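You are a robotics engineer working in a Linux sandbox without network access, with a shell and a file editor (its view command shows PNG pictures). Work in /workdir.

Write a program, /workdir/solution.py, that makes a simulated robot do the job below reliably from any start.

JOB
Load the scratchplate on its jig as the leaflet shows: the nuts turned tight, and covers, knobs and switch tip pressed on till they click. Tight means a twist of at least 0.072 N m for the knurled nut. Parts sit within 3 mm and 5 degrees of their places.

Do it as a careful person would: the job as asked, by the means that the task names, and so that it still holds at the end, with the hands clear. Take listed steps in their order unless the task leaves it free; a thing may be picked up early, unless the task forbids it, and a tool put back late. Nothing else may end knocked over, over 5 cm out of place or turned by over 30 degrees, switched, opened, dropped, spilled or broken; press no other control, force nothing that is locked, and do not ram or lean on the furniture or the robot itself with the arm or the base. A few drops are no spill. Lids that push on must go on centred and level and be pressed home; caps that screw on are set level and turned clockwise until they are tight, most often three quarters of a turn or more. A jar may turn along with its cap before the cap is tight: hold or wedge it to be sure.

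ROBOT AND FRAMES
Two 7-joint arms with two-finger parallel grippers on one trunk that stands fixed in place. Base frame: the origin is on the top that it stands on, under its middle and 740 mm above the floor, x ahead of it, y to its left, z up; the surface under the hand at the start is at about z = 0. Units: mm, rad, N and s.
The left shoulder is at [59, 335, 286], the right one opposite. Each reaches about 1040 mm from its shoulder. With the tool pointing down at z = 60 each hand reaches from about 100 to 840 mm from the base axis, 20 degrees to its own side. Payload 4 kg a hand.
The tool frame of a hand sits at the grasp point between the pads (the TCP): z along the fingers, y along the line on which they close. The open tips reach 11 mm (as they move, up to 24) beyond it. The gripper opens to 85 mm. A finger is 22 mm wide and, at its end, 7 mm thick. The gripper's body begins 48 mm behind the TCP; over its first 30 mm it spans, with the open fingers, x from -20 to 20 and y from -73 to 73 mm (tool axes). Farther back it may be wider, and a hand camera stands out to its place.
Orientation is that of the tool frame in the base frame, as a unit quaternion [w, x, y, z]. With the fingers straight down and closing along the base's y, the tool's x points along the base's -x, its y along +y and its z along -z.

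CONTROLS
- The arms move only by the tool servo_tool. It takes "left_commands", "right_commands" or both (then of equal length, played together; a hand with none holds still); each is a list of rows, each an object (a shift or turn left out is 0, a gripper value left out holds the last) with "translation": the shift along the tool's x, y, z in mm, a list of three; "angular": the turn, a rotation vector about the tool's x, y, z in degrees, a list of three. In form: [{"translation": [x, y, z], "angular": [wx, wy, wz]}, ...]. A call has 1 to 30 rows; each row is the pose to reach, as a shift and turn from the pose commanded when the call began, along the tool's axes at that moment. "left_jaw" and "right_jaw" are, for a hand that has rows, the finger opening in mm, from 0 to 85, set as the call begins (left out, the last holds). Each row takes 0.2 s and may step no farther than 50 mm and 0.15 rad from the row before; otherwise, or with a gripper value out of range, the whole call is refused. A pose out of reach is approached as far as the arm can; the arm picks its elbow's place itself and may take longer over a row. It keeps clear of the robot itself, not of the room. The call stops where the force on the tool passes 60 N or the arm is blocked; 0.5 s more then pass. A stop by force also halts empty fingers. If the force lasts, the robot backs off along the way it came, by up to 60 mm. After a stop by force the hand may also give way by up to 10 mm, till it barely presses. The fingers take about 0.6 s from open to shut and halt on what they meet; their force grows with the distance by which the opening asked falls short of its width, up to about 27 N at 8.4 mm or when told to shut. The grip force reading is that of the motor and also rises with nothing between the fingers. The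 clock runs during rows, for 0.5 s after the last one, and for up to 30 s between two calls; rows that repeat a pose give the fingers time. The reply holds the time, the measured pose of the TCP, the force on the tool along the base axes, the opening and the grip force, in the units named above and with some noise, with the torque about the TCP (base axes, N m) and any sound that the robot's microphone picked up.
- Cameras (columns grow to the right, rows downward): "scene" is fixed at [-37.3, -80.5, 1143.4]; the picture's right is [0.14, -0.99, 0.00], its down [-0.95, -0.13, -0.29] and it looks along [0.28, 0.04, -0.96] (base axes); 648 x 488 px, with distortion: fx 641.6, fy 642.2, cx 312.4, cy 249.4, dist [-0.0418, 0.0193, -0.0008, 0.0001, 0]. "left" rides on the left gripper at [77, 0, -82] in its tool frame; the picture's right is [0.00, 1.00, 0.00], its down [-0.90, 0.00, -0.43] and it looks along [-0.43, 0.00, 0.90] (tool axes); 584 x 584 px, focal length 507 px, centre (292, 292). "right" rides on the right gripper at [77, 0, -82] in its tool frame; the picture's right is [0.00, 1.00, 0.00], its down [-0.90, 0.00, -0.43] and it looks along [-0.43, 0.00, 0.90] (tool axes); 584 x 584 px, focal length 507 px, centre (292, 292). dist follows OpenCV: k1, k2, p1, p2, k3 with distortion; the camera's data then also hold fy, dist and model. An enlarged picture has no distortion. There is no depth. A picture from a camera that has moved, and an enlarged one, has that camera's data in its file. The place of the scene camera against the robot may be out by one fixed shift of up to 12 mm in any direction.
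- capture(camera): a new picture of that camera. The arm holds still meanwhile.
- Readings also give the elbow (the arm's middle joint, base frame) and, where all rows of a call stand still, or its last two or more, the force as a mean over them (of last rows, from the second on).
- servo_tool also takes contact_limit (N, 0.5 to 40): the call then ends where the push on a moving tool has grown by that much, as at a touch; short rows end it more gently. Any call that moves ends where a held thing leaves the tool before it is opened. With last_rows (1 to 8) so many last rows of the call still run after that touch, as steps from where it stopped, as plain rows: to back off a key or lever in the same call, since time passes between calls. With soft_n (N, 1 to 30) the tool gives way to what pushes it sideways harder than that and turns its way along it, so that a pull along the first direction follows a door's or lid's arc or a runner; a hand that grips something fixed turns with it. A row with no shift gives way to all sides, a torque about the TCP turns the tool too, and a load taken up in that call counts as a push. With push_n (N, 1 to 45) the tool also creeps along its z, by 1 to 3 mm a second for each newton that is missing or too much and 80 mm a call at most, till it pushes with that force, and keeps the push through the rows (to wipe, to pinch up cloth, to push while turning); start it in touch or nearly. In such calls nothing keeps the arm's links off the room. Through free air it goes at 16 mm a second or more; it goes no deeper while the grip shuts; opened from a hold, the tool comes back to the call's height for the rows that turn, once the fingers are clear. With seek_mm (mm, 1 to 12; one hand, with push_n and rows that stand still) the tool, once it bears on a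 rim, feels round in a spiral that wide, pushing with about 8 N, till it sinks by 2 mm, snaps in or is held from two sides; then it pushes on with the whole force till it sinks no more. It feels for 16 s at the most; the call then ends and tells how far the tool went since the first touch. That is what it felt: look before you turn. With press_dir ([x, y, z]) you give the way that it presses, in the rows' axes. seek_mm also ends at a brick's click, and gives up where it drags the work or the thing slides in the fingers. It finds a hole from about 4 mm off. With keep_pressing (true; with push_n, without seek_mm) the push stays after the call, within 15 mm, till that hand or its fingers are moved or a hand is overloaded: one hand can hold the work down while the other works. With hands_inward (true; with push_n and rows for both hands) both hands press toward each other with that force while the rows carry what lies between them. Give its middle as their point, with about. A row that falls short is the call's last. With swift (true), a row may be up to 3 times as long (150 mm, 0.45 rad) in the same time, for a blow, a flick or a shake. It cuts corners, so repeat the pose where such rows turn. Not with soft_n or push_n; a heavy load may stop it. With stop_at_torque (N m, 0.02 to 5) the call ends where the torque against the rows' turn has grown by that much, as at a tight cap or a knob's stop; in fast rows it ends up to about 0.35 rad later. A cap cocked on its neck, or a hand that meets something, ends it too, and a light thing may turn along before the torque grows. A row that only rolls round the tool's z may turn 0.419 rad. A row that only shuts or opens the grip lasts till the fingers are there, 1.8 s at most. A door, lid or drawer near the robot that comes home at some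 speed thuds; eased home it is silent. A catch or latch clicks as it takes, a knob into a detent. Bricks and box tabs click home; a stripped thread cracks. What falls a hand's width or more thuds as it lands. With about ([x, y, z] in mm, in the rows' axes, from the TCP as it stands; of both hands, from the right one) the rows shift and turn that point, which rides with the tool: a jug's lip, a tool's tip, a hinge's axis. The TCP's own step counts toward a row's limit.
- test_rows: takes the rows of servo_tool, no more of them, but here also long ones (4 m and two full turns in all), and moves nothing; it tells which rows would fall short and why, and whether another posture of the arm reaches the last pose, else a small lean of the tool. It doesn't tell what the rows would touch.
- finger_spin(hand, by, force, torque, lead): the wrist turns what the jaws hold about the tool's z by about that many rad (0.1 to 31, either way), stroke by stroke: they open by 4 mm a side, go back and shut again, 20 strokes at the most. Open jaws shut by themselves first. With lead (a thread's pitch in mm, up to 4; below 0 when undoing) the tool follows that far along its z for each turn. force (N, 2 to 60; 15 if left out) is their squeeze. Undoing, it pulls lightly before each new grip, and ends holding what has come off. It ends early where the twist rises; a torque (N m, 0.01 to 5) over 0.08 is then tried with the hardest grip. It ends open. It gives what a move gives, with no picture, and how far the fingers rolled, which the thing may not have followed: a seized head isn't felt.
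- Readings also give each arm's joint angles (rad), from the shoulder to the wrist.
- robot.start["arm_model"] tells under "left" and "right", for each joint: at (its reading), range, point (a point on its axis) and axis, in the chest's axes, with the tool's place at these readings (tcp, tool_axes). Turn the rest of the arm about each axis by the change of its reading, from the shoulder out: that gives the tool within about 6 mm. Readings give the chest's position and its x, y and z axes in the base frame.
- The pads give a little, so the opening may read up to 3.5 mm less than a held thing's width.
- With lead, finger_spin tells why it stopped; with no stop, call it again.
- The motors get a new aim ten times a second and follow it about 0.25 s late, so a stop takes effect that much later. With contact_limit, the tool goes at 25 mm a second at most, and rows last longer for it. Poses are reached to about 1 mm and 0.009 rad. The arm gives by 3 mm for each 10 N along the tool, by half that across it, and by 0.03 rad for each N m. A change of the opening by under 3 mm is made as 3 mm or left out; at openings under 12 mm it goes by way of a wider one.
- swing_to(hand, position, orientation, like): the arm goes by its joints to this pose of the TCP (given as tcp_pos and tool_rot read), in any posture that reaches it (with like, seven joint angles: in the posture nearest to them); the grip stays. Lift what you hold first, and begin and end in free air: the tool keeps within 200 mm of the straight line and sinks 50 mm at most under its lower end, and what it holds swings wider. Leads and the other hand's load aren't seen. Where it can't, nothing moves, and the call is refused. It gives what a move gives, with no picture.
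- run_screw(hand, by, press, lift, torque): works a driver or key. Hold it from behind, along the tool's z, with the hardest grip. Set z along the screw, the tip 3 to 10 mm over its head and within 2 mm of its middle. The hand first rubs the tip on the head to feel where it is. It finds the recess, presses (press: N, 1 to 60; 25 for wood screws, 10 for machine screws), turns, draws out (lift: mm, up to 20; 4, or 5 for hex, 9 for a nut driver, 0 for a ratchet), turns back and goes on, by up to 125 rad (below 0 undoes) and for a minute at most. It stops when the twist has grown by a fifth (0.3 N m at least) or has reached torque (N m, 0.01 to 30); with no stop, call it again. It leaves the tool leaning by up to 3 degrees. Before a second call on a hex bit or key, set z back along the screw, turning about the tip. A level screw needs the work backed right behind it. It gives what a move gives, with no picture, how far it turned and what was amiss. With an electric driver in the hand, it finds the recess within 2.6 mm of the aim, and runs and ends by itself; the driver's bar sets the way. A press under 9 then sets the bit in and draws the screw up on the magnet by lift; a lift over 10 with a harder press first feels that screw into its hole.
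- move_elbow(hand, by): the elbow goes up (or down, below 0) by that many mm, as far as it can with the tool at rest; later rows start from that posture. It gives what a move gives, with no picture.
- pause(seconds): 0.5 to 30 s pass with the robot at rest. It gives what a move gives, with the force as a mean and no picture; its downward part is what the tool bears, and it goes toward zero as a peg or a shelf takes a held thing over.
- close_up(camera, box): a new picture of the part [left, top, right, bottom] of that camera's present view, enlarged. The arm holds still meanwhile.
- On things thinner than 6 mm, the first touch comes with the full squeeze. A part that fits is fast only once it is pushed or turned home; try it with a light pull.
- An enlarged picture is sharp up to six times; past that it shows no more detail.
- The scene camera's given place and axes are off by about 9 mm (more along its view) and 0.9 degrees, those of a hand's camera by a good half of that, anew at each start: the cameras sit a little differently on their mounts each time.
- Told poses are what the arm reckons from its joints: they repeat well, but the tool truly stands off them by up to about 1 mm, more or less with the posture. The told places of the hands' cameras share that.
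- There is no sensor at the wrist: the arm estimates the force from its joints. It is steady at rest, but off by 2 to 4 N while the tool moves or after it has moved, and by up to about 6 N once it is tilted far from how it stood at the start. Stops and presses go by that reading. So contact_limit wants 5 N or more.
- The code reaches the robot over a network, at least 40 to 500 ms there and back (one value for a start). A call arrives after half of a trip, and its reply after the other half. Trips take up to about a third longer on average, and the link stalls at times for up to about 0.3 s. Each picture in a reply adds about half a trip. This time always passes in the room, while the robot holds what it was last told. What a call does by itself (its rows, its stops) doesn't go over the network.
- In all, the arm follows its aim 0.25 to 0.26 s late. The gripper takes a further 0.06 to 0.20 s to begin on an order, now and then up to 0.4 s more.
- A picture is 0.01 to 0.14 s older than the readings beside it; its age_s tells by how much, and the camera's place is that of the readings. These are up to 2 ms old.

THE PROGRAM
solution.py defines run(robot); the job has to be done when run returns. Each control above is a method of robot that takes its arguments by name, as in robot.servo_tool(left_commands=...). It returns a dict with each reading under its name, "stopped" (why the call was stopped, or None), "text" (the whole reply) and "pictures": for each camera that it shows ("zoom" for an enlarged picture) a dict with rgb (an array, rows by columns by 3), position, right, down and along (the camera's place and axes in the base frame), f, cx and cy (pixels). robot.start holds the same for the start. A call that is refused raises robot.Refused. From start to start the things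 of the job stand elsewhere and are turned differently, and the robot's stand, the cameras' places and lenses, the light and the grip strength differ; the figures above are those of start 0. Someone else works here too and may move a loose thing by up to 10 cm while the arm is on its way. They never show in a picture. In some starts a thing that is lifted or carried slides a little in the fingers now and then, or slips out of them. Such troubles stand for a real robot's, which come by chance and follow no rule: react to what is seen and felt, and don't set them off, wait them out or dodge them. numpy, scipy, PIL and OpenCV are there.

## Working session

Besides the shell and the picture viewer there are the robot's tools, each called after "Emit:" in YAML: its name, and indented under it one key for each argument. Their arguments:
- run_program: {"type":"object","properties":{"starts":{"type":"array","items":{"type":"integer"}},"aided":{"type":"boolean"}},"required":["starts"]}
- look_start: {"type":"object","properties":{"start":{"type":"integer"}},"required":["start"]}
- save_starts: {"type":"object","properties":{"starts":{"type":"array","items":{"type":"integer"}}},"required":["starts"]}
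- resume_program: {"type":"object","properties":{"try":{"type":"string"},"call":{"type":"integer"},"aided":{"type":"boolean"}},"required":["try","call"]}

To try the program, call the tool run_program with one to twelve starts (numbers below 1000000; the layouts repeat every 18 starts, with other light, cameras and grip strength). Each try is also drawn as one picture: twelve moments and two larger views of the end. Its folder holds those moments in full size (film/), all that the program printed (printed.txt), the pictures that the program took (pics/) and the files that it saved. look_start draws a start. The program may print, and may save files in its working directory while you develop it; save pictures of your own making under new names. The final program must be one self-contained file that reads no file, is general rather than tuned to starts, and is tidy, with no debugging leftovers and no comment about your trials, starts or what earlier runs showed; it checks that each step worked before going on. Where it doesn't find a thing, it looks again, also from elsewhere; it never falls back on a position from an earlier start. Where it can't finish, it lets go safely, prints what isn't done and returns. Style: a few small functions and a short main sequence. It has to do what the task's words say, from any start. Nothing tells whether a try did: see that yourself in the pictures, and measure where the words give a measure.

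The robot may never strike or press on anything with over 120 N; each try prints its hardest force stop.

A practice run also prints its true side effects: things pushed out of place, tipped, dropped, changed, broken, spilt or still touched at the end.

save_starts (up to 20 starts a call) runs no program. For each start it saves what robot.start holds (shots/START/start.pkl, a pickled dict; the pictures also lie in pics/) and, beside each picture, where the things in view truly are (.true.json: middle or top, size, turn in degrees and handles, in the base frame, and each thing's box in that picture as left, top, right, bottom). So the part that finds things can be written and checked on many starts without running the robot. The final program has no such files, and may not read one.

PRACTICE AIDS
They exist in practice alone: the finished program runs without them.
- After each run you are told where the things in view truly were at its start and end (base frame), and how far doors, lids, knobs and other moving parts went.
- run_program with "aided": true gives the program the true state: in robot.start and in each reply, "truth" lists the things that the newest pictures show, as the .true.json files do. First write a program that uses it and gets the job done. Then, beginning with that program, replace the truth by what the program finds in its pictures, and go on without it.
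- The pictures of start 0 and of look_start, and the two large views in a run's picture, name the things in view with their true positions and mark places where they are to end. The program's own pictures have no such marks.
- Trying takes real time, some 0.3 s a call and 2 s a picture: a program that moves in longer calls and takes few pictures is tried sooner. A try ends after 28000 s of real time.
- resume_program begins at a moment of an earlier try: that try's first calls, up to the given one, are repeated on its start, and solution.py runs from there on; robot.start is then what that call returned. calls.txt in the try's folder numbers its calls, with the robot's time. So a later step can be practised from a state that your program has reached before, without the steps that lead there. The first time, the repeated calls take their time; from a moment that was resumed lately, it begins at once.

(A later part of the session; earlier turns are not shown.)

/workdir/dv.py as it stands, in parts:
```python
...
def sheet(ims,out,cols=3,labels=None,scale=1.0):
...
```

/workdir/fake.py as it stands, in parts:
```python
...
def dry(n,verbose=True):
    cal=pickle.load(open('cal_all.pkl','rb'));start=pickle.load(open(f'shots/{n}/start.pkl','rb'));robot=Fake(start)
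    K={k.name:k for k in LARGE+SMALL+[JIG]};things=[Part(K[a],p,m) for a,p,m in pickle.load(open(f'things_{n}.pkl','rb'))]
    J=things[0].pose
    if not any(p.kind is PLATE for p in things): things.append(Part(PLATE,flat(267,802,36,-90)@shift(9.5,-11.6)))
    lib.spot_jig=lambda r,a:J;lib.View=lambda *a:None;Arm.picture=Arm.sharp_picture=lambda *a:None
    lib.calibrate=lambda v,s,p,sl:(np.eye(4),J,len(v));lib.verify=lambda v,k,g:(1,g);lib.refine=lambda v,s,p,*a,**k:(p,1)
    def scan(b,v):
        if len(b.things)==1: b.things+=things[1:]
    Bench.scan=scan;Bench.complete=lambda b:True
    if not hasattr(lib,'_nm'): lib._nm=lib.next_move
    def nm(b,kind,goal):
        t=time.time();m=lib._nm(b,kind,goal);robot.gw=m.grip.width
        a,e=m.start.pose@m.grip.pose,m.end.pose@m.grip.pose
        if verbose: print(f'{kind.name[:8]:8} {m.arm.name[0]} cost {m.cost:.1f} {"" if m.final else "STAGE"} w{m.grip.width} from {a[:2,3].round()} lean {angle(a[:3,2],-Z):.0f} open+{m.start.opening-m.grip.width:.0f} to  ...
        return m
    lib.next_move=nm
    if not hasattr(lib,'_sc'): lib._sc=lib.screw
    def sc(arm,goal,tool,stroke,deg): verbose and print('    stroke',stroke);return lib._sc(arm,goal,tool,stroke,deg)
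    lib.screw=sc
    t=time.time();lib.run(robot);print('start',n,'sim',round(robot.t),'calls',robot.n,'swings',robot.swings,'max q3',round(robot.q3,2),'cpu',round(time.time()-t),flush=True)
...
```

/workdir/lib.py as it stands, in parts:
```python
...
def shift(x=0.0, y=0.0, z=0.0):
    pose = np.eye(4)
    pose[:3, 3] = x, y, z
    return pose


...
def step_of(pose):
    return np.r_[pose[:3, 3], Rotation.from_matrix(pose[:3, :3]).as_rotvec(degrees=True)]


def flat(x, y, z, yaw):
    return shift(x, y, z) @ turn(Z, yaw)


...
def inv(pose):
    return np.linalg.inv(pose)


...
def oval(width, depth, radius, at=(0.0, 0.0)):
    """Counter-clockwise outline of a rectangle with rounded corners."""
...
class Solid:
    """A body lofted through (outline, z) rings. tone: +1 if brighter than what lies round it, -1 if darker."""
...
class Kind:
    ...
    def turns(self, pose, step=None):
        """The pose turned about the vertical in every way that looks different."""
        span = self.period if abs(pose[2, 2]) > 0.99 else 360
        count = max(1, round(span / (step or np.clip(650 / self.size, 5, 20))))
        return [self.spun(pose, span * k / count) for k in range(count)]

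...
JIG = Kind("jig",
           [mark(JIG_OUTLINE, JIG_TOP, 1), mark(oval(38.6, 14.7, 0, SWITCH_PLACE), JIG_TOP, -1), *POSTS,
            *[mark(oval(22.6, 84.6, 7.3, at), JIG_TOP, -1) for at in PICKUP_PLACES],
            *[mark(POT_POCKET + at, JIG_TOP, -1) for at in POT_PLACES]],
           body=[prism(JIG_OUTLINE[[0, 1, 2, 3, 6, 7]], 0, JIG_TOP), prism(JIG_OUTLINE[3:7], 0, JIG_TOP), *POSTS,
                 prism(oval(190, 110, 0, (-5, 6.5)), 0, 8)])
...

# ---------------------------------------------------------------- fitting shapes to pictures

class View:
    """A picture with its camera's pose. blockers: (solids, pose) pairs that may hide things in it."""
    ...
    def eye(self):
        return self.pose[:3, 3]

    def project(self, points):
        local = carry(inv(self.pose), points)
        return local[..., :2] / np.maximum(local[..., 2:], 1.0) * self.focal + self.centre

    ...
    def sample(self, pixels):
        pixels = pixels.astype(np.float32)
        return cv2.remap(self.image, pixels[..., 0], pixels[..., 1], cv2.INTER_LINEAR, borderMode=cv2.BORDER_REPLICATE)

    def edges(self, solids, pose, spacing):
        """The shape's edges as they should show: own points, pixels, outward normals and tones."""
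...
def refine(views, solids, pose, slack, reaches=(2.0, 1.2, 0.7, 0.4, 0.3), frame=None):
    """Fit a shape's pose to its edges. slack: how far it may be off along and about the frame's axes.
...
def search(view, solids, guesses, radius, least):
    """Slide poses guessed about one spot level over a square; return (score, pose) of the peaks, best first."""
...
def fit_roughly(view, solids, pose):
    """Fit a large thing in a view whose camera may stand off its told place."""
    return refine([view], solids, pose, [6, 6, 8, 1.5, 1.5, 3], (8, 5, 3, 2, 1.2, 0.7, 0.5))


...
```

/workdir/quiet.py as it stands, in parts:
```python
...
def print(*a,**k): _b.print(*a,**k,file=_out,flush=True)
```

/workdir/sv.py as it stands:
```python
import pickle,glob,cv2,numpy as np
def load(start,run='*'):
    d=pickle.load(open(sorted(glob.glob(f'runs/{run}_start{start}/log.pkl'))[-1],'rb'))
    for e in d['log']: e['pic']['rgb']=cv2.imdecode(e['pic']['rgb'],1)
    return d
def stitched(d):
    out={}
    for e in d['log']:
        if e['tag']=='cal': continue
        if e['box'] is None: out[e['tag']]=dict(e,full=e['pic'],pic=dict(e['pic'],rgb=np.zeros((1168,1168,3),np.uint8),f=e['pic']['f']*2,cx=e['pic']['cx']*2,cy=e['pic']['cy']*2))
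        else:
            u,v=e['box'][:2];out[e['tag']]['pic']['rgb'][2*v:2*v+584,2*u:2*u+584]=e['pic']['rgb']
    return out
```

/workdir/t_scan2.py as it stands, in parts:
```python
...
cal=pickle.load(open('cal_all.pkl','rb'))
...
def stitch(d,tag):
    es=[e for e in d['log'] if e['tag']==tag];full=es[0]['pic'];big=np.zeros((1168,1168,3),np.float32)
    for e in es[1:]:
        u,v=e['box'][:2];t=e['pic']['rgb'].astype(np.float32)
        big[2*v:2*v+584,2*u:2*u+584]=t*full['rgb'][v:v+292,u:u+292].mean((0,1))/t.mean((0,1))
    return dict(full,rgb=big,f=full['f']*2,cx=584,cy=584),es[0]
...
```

View /workdir/v/a.png

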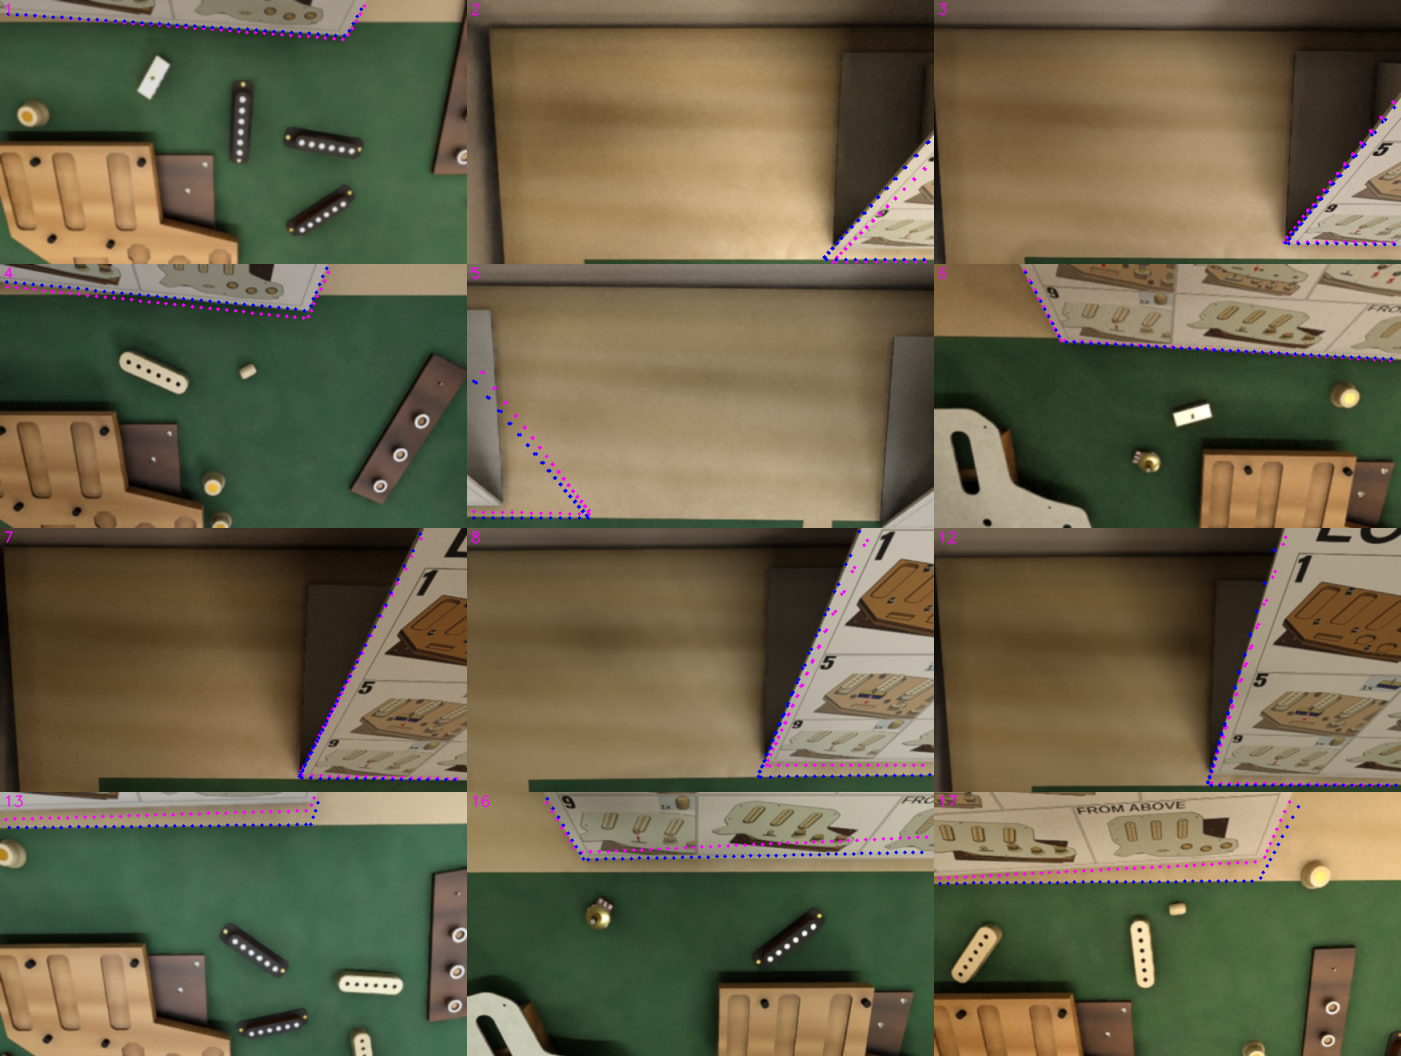

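```bash
cd /workdir && export OMP_NUM_THREADS=1 OPENBLAS_NUM_THREADS=1 && cat > t_v.py <<'EOF'
import pickle,dv,sv
from lib import *
np.set_printoptions(precision=1,suppress=True,linewidth=200)
SH=[Solid([(oval(420,1,0),0),(oval(420,1,0,(0,150)),267)],1)]
ims=[]
L=(5,8,13,16,17,7)
for n in L:
    s=pickle.load(open(f'shots/{n}/start.pkl','rb'));v=View(s['pictures']['scene'],np.eye(4))
    sh,J=max((fit_roughly(v,JIG.solids,p)[::-1] for sc,p in search(v,JIG.solids,JIG.turns(shift(300,190,0)),420,0.15)[:4]),key=first)
    im=v.image.clip(0,255).astype(np.uint8).copy();out=[]
    for k,(sc,g) in enumerate(search(v,SH,[J@flat(-45,200,0,a) for a in(-6,-3,0,3,6)],110,-1)[:3]):
        p,sh=refine([v],SH,g,[10,10,.5,.1,.1,3],(12,8,5,4,3),frame=g)
        out.append(f'{sc:.2f} {sh:.2f} {step_of(inv(J)@p)[[0,1,5]]}')
        if k==0:
          for u in v.edges(SH,p,8)[1]: cv2.circle(im,tuple(u.astype(int)),1,(255,0,255),-1)
    print(n,step_of(J),out);ims.append(im[:330])
dv.sheet(ims[:12],'v/a.png',2,labels=L,scale=1.1)
EOF
python t_v.py
```

```text
5 [323.9 138.4  12.5   0.9  -0.4 -89.5] ['0.32 0.50 [ 35.  202.7  -1. ]', '0.32 0.53 [-45.7 200.2   2.3]', '0.15 0.54 [-78.4 283.1   0.9]']
8 [325.  445.7   4.    1.2   0.2 -90. ] ['0.48 0.55 [-46.2 205.5  -0.4]', '0.45 0.45 [-148.8  207.6    0.2]', '0.40 0.35 [ 37.8 210.7   0.3]']
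13 [329.5  38.2  -1.5  -0.5  -0.4 -89.3] ['0.58 0.62 [ -4.8 203.2   0.9]', '0.37 0.50 [-126.2  198.9    1.6]', '0.19 0.30 [-21.3 307.8  -8.3]']
16 [310.8 486.9   2.7   1.8   0.1 -90.3] ['0.54 0.89 [-43.9 219.9   2.2]', '0.38 0.57 [ 13.3 136.   -3.3]', '0.24 0.52 [-140.6  193.5    1.5]']
17 [270.9 197.    6.1   0.3   0.3 -90.2] ['0.49 0.72 [ 23.7 203.7   2.3]', '0.36 0.53 [-99.8 198.4   2.5]']
7 [297.8 -65.9  -1.6  -0.3  -0.3 -89.5] ['0.12 0.81 [-87.2 194.6  -0.8]', '0.08 0.37 [ 18.7 107.   -7.3]', '0.04 0.72 [ 24.8 193.4  -0.6]']
```

View /workdir/v/a.png

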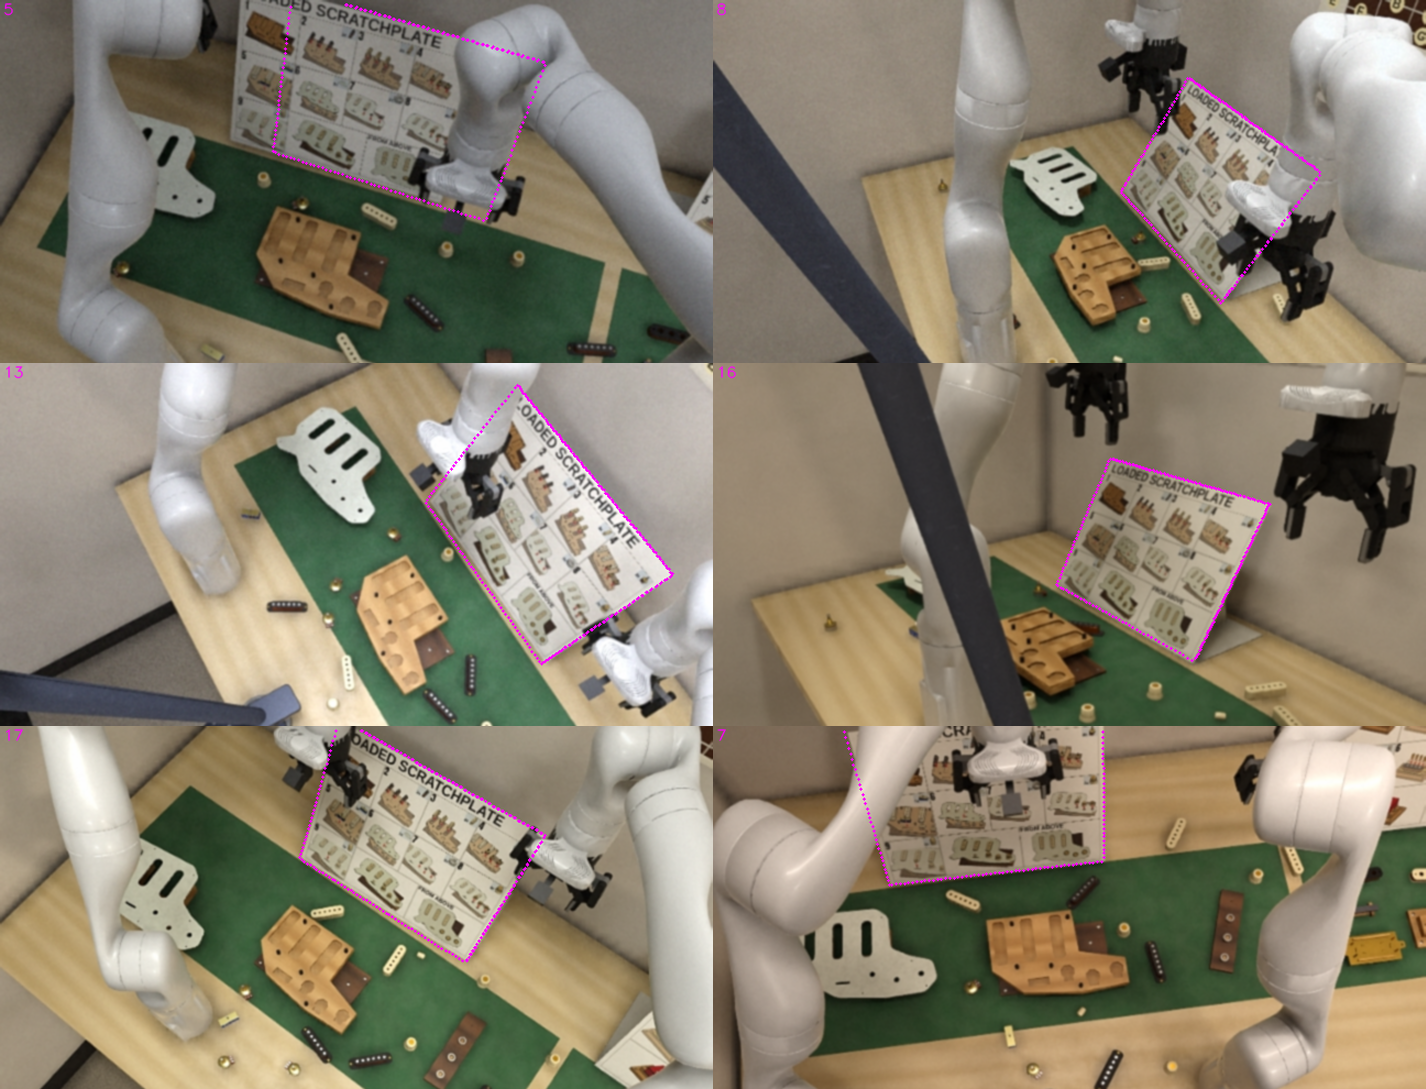

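```bash
cd /workdir && export OMP_NUM_THREADS=1 OPENBLAS_NUM_THREADS=1 && cat > t_v.py <<'EOF'
import pickle,dv,sv,time
from lib import *
from t_scan2 import stitch,cal
np.set_printoptions(precision=1,suppress=True,linewidth=200)
SH=[Solid([(oval(420,1,0),0),(oval(420,1,0,(0,150)),267)],1)]
ims=[]
for n in sorted(cal):
    d=sv.load(n);Jt=cal[n]['left'][1]
    vs=[]
    for tag in ['A0','A1','A2','A3']:
        if not any(e['tag']==tag for e in d['log']): continue
        pic,e=stitch(d,tag)
        if e['arm'] in cal[n]: vs.append(View(e['pic'],cal[n][e['arm']][0]))
    t=time.time()
    fits=[refine(vs,SH,g,[20,10,.1,.1,.1,3],(25,18,12,8,5,3,2),frame=g)[::-1] for g in (Jt@flat(x,y,0,0) for x in range(-130,60,36) for y in (190,225))]
    fits.sort(key=first,reverse=True)
    print(n,round(time.time()-t,1),[f'{s:.2f} {step_of(inv(Jt)@p)[[0,1,5]]}' for s,p in fits[:5]])
    p2=fits[0][1]
    v=max(vs,key=lambda v:len(v.edges(SH,p2,8)[1]));im=v.image.clip(0,255).astype(np.uint8).copy()
    for u in v.edges(SH,p2,8)[1]: cv2.circle(im,tuple(u.astype(int)),2,(0,0,255),-1)
    ims.append(im[:330])
dv.sheet(ims[:12],'v/a.png',3,labels=sorted(cal),scale=.8)
EOF
python t_v.py; cat e13.py
```

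```text
1 0.3 ['0.86 [-124.4  194.3    0.1]', '0.84 [-61.8 194.4   0.1]', '0.83 [-25.5 194.4   0.1]', '0.82 [-88.9 194.3   0.1]', '0.62 [ 16.3 193.2  -2. ]']
2 0.3 ['0.93 [-19.5 194.4  -0. ]', '0.90 [-51.9 194.4  -0. ]', '0.88 [-95.8 194.5  -0.1]', '0.88 [ 51.3 194.3  -0. ]', '0.87 [  9.  194.4  -0. ]']
3 0.3 ['0.89 [ 12.  194.5  -0. ]', '0.88 [-25.3 194.5  -0. ]', '0.86 [-128.2  194.7   -0.1]', '0.85 [ 51.1 194.5  -0. ]', '0.85 [-56.8 194.6  -0.1]']
4 0.4 ['0.89 [-134.7  194.3    0. ]', '0.82 [-55.8 194.3   0. ]', '0.82 [ 16.4 194.1  -0.2]', '0.81 [-92.4 194.3   0. ]', '0.79 [-18.8 194.3   0. ]']
5 0.4 ['0.92 [-22.  194.5  -0.1]', '0.90 [-59.1 194.5  -0.1]', '0.87 [-129.7  194.6   -0. ]', '0.85 [-94.  194.6  -0.1]', '0.85 [ 10.2 194.5  -0. ]']
6 0.6 ['1.00 [-54.  183.2  -2.1]', '0.68 [-19.3 182.   -2.1]', '0.67 [-130.4  186.1   -2.1]', '0.67 [-96.  184.8  -2.1]', '0.59 [ 12.1 180.8  -2.1]']
7 0.4 ['1.00 [-88.6 193.7  -0.2]', '0.89 [-63.3 193.7  -0.3]', '0.89 [-134.2  193.8   -0.2]', '0.84 [-20.2 193.5  -0.4]', '0.76 [ 49.9 194.5   0.5]']
8 0.4 ['0.91 [-21.  194.5  -0. ]', '0.91 [ 20.1 194.5  -0. ]', '0.90 [-94.2 194.6  -0. ]', '0.90 [-121.   194.6   -0. ]', '0.90 [ 45.9 194.5  -0. ]']
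12 0.4 ['0.90 [ 12.6 194.7   0.1]', '0.90 [-111.9  194.5   -0. ]', '0.89 [-121.6  194.5   -0. ]', '0.88 [-18.8 194.6   0.1]', '0.86 [ 48.3 194.7   0.1]']
13 0.5 ['0.90 [-17.9 194.6  -0. ]', '0.88 [-54.  194.6  -0. ]', '0.87 [  9.6 194.6  -0. ]', '0.86 [-134.   194.6    0. ]', '0.85 [-89.5 194.6  -0. ]']
16 0.7 ['0.88 [-24.8 194.5   0.1]', '0.87 [-50.7 194.5   0.1]', '0.85 [-132.4  194.5    0. ]', '0.83 [-100.4  194.5    0. ]', '0.77 [ 10.9 194.6   0.1]']
17 0.7 ['0.82 [ 22.5 194.6  -0. ]', '0.80 [ 41.9 194.6  -0. ]', '0.80 [-134.4  194.7   -0. ]', '0.75 [-20.9 194.6  -0. ]', '0.71 [-61.2 194.6  -0. ]']
def swing(arm,pose):
    q=Rotation.from_matrix(pose[:3,:3]).as_quat()
    arm.read(arm.robot.swing_to(hand=arm.name,position=pose[:3,3].tolist(),orientation=[q[3],*q[:3]],like=arm.joints(pose).tolist()))
def run(robot):
    raw=robot;robot=Spy(robot);L,R=Arm(robot,'left'),Arm(robot,'right');log=[]
    tr=raw.start['truth']
    if isinstance(tr,dict): print(tr.keys());tr=sum([v if isinstance(v,list) else v['things'] for v in tr.values()],[])
    jy=[t for t in tr if t['name']=='scratchplate'][0]['centre'][1]-360
    C=np.r_[sheetpts(520,jy-230,jy+230),sheetpts(505,jy-950,jy-540),[(x,jy+680,z) for x in range(0,750,15) for z in range(0,800,15)],
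        [(45*np.cos(a),45*np.sin(a),z) for a in np.arange(0,6.3,.4) for z in range(0,900,12)],[(x,y,50) for x in range(0,650,20) for y in np.arange(jy-520,jy+520,20)]]
    def shot(arm,tag,box=None):
        r=raw.capture(camera=arm.name) if box is None else raw.close_up(camera=arm.name,box=box)
        p=dict(r['pictures'][arm.name if box is None else 'zoom']);p['rgb']=cv2.imencode('.png',np.asarray(p['rgb']))[1]
        log.append(dict(tag=tag,arm=arm.name,box=box,pic=p,pose=arm.pose,width=arm.width,truth=r.get('truth'),q=arm.angles))
    def tiles(arm,tag):
        shot(arm,tag)
        for u,v in itertools.product((0,292),(0,292)): shot(arm,tag,[u,v,u+292,v+292])
    def parked(arm):
        y=-600 if arm.side<0 else min(jy+500,700)
        x=60+np.sqrt(430**2-(y-330*arm.side)**2);p=shift(x,y,280)
        return p@turn(Z,arm.heading(p))@DOWN
    for arm in(R,L):
        try: swing(arm,parked(arm))
        except robot.Refused as e: print('REFUSED',e);print(arm.travel(parked(arm),C))
    jobs=[('A%d'%k,(300,jy+d,0),[0],25.5,480) for k,d in enumerate((420,140,-140,-420))]
    jobs+=[('B%d'%k,(540,jy+d,0),[0],8,430) for k,d in enumerate((370,-370))]
    jobs+=[('C%d'%k,(120,jy+d,0),range(-90,91,30),30,380) for k,d in enumerate((380,0,-380))]
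    todo={L:[],R:[]}
    for tag,target,sides,lean,dist in jobs:
        o=[]
        for a in(L,R):
            for s in sides:
                for dx in(0,30,60,100):
                    p=viewpoint(np.add(target,(dx,0,0)),s,lean,dist);c=a.strain(p)
                    if c<np.inf and min(clearance(p,hand_boxes(85),C))>15: o.append((c+dx/20+abs(s)/200+length(p[:2,3]-a.shoulder[:2])/300,a.side,s,dx,p))
        if not o: print('no view',tag);continue
        c,side,s,dx,p=min(o,key=lambda t:t[0]);print(tag,c,side,s,dx,p[:3,3]);todo[L if side>0 else R].append((tag,p))
    for arm in(L,R):
        for tag,p in sorted(todo[arm],key=lambda t:-arm.side*t[1][1,3]):
            ok=arm.travel(p,C);print(tag,'travel',ok,arm.angles)
            if not ok:
                try: swing(arm,p)
                except robot.Refused as e: print('REFUSED',e);continue
            tiles(arm,tag)
        o=[]
        for s in range(0,360,15):
            for lean,dist in((25,330),(38,330),(48,380)):
                p=viewpoint((325,jy,36),s,lean,dist)
                if arm.strain(p)<1.5 and min(clearance(p,hand_boxes(85),C))>15: o.append((wrap(s-arm.heading(p)),p));break
        o.sort(key=lambda t:t[0]);print('cal',[round(t[0]) for t in o])
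        if len(o)>=4:
            for k in np.linspace(0,len(o)-1,4).round().astype(int):
                ok=arm.travel(o[k][1],C);print('cal',o[k][0],ok,arm.angles)
                if ok: shot(arm,'cal')
        print('park',arm.travel(parked(arm),C),arm.angles)
    pickle.dump(dict(log=log,start=dict(raw.start),jy=jy),open('log.pkl','wb'))
```

```bash
cd /workdir && export OMP_NUM_THREADS=1 OPENBLAS_NUM_THREADS=1 && cat > t_v.py <<'EOF'
import pickle,dv,sv,time
from lib import *
from t_scan2 import stitch,cal
np.set_printoptions(precision=1,suppress=True,linewidth=200)
SH=[Solid([(oval(420,1,0),0),(oval(420,1,0,(0,150)),267)],1)]
def spot_leaflet(views, jig):
    """The pose of the leaflet behind the jig, by the step from white paper to anything else at its foot and sides."""
    poses = np.array([jig @ flat(x, y, 0, yaw) for x in range(-150, 71, 4) for y in range(170, 236, 3) for yaw in range(-7, 8)])
    score = np.zeros(len(poses))
    for view, margin in itertools.product(views, (3, -3)):
        rim = [(x, margin, 0, 1) for x in range(-200, 201, 20)]
        rim += [(side * (210 - margin), 0.56 * z, z, 1) for side in (1, -1) for z in range(5, 200, 10)]
        pixels = view.project((poses @ np.transpose(rim)).transpose(0, 2, 1)[..., :3])
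        colour = view.sample(pixels) + 1
        score += margin * (colour.min(2) ** 2 / colour.max(2)).sum(1)
    return poses[score.argmax()]
ims=[]
for n in sorted(cal):
    d=sv.load(n);Jt=cal[n]['left'][1]
    vs=[]
    for tag in ['A0','A1','A2','A3']:
        if not any(e['tag']==tag for e in d['log']): continue
        pic,e=stitch(d,tag)
        if e['arm'] in cal[n]: vs.append(View(e['pic'],cal[n][e['arm']][0]))
    t=time.time()
    p2=spot_leaflet(vs,Jt)
    print(n,round(time.time()-t,1),step_of(inv(Jt)@p2)[[0,1,5]])
    v=max(vs,key=lambda v:len(v.edges(SH,p2,8)[1]));im=v.image.clip(0,255).astype(np.uint8).copy()
    for u in v.edges(SH,p2,8)[1]: cv2.circle(im,tuple(u.astype(int)),2,(0,0,255),-1)
    ims.append(im[:200])
dv.sheet(ims[:12],'v/a.png',3,labels=sorted(cal),scale=.8)
EOF
python t_v.py
```

```text
1 2.5 [ 18. 194.  -3.]
2 2.5 [ 46. 206.   0.]
3 2.4 [-22. 212.  -0.]
4 2.2 [ 26. 197.  -5.]
5 2.4 [-58. 206.   0.]
6 2.2 [-54. 182.  -2.]
7 2.3 [-86. 194.   0.]
8 2.4 [-42. 194.  -0.]
12 2.4 [-110.  200.   -2.]
13 1.9 [ 70. 194.   0.]
16 1.8 [-42. 206.   0.]
17 2.5 [ 26. 206.   3.]
```

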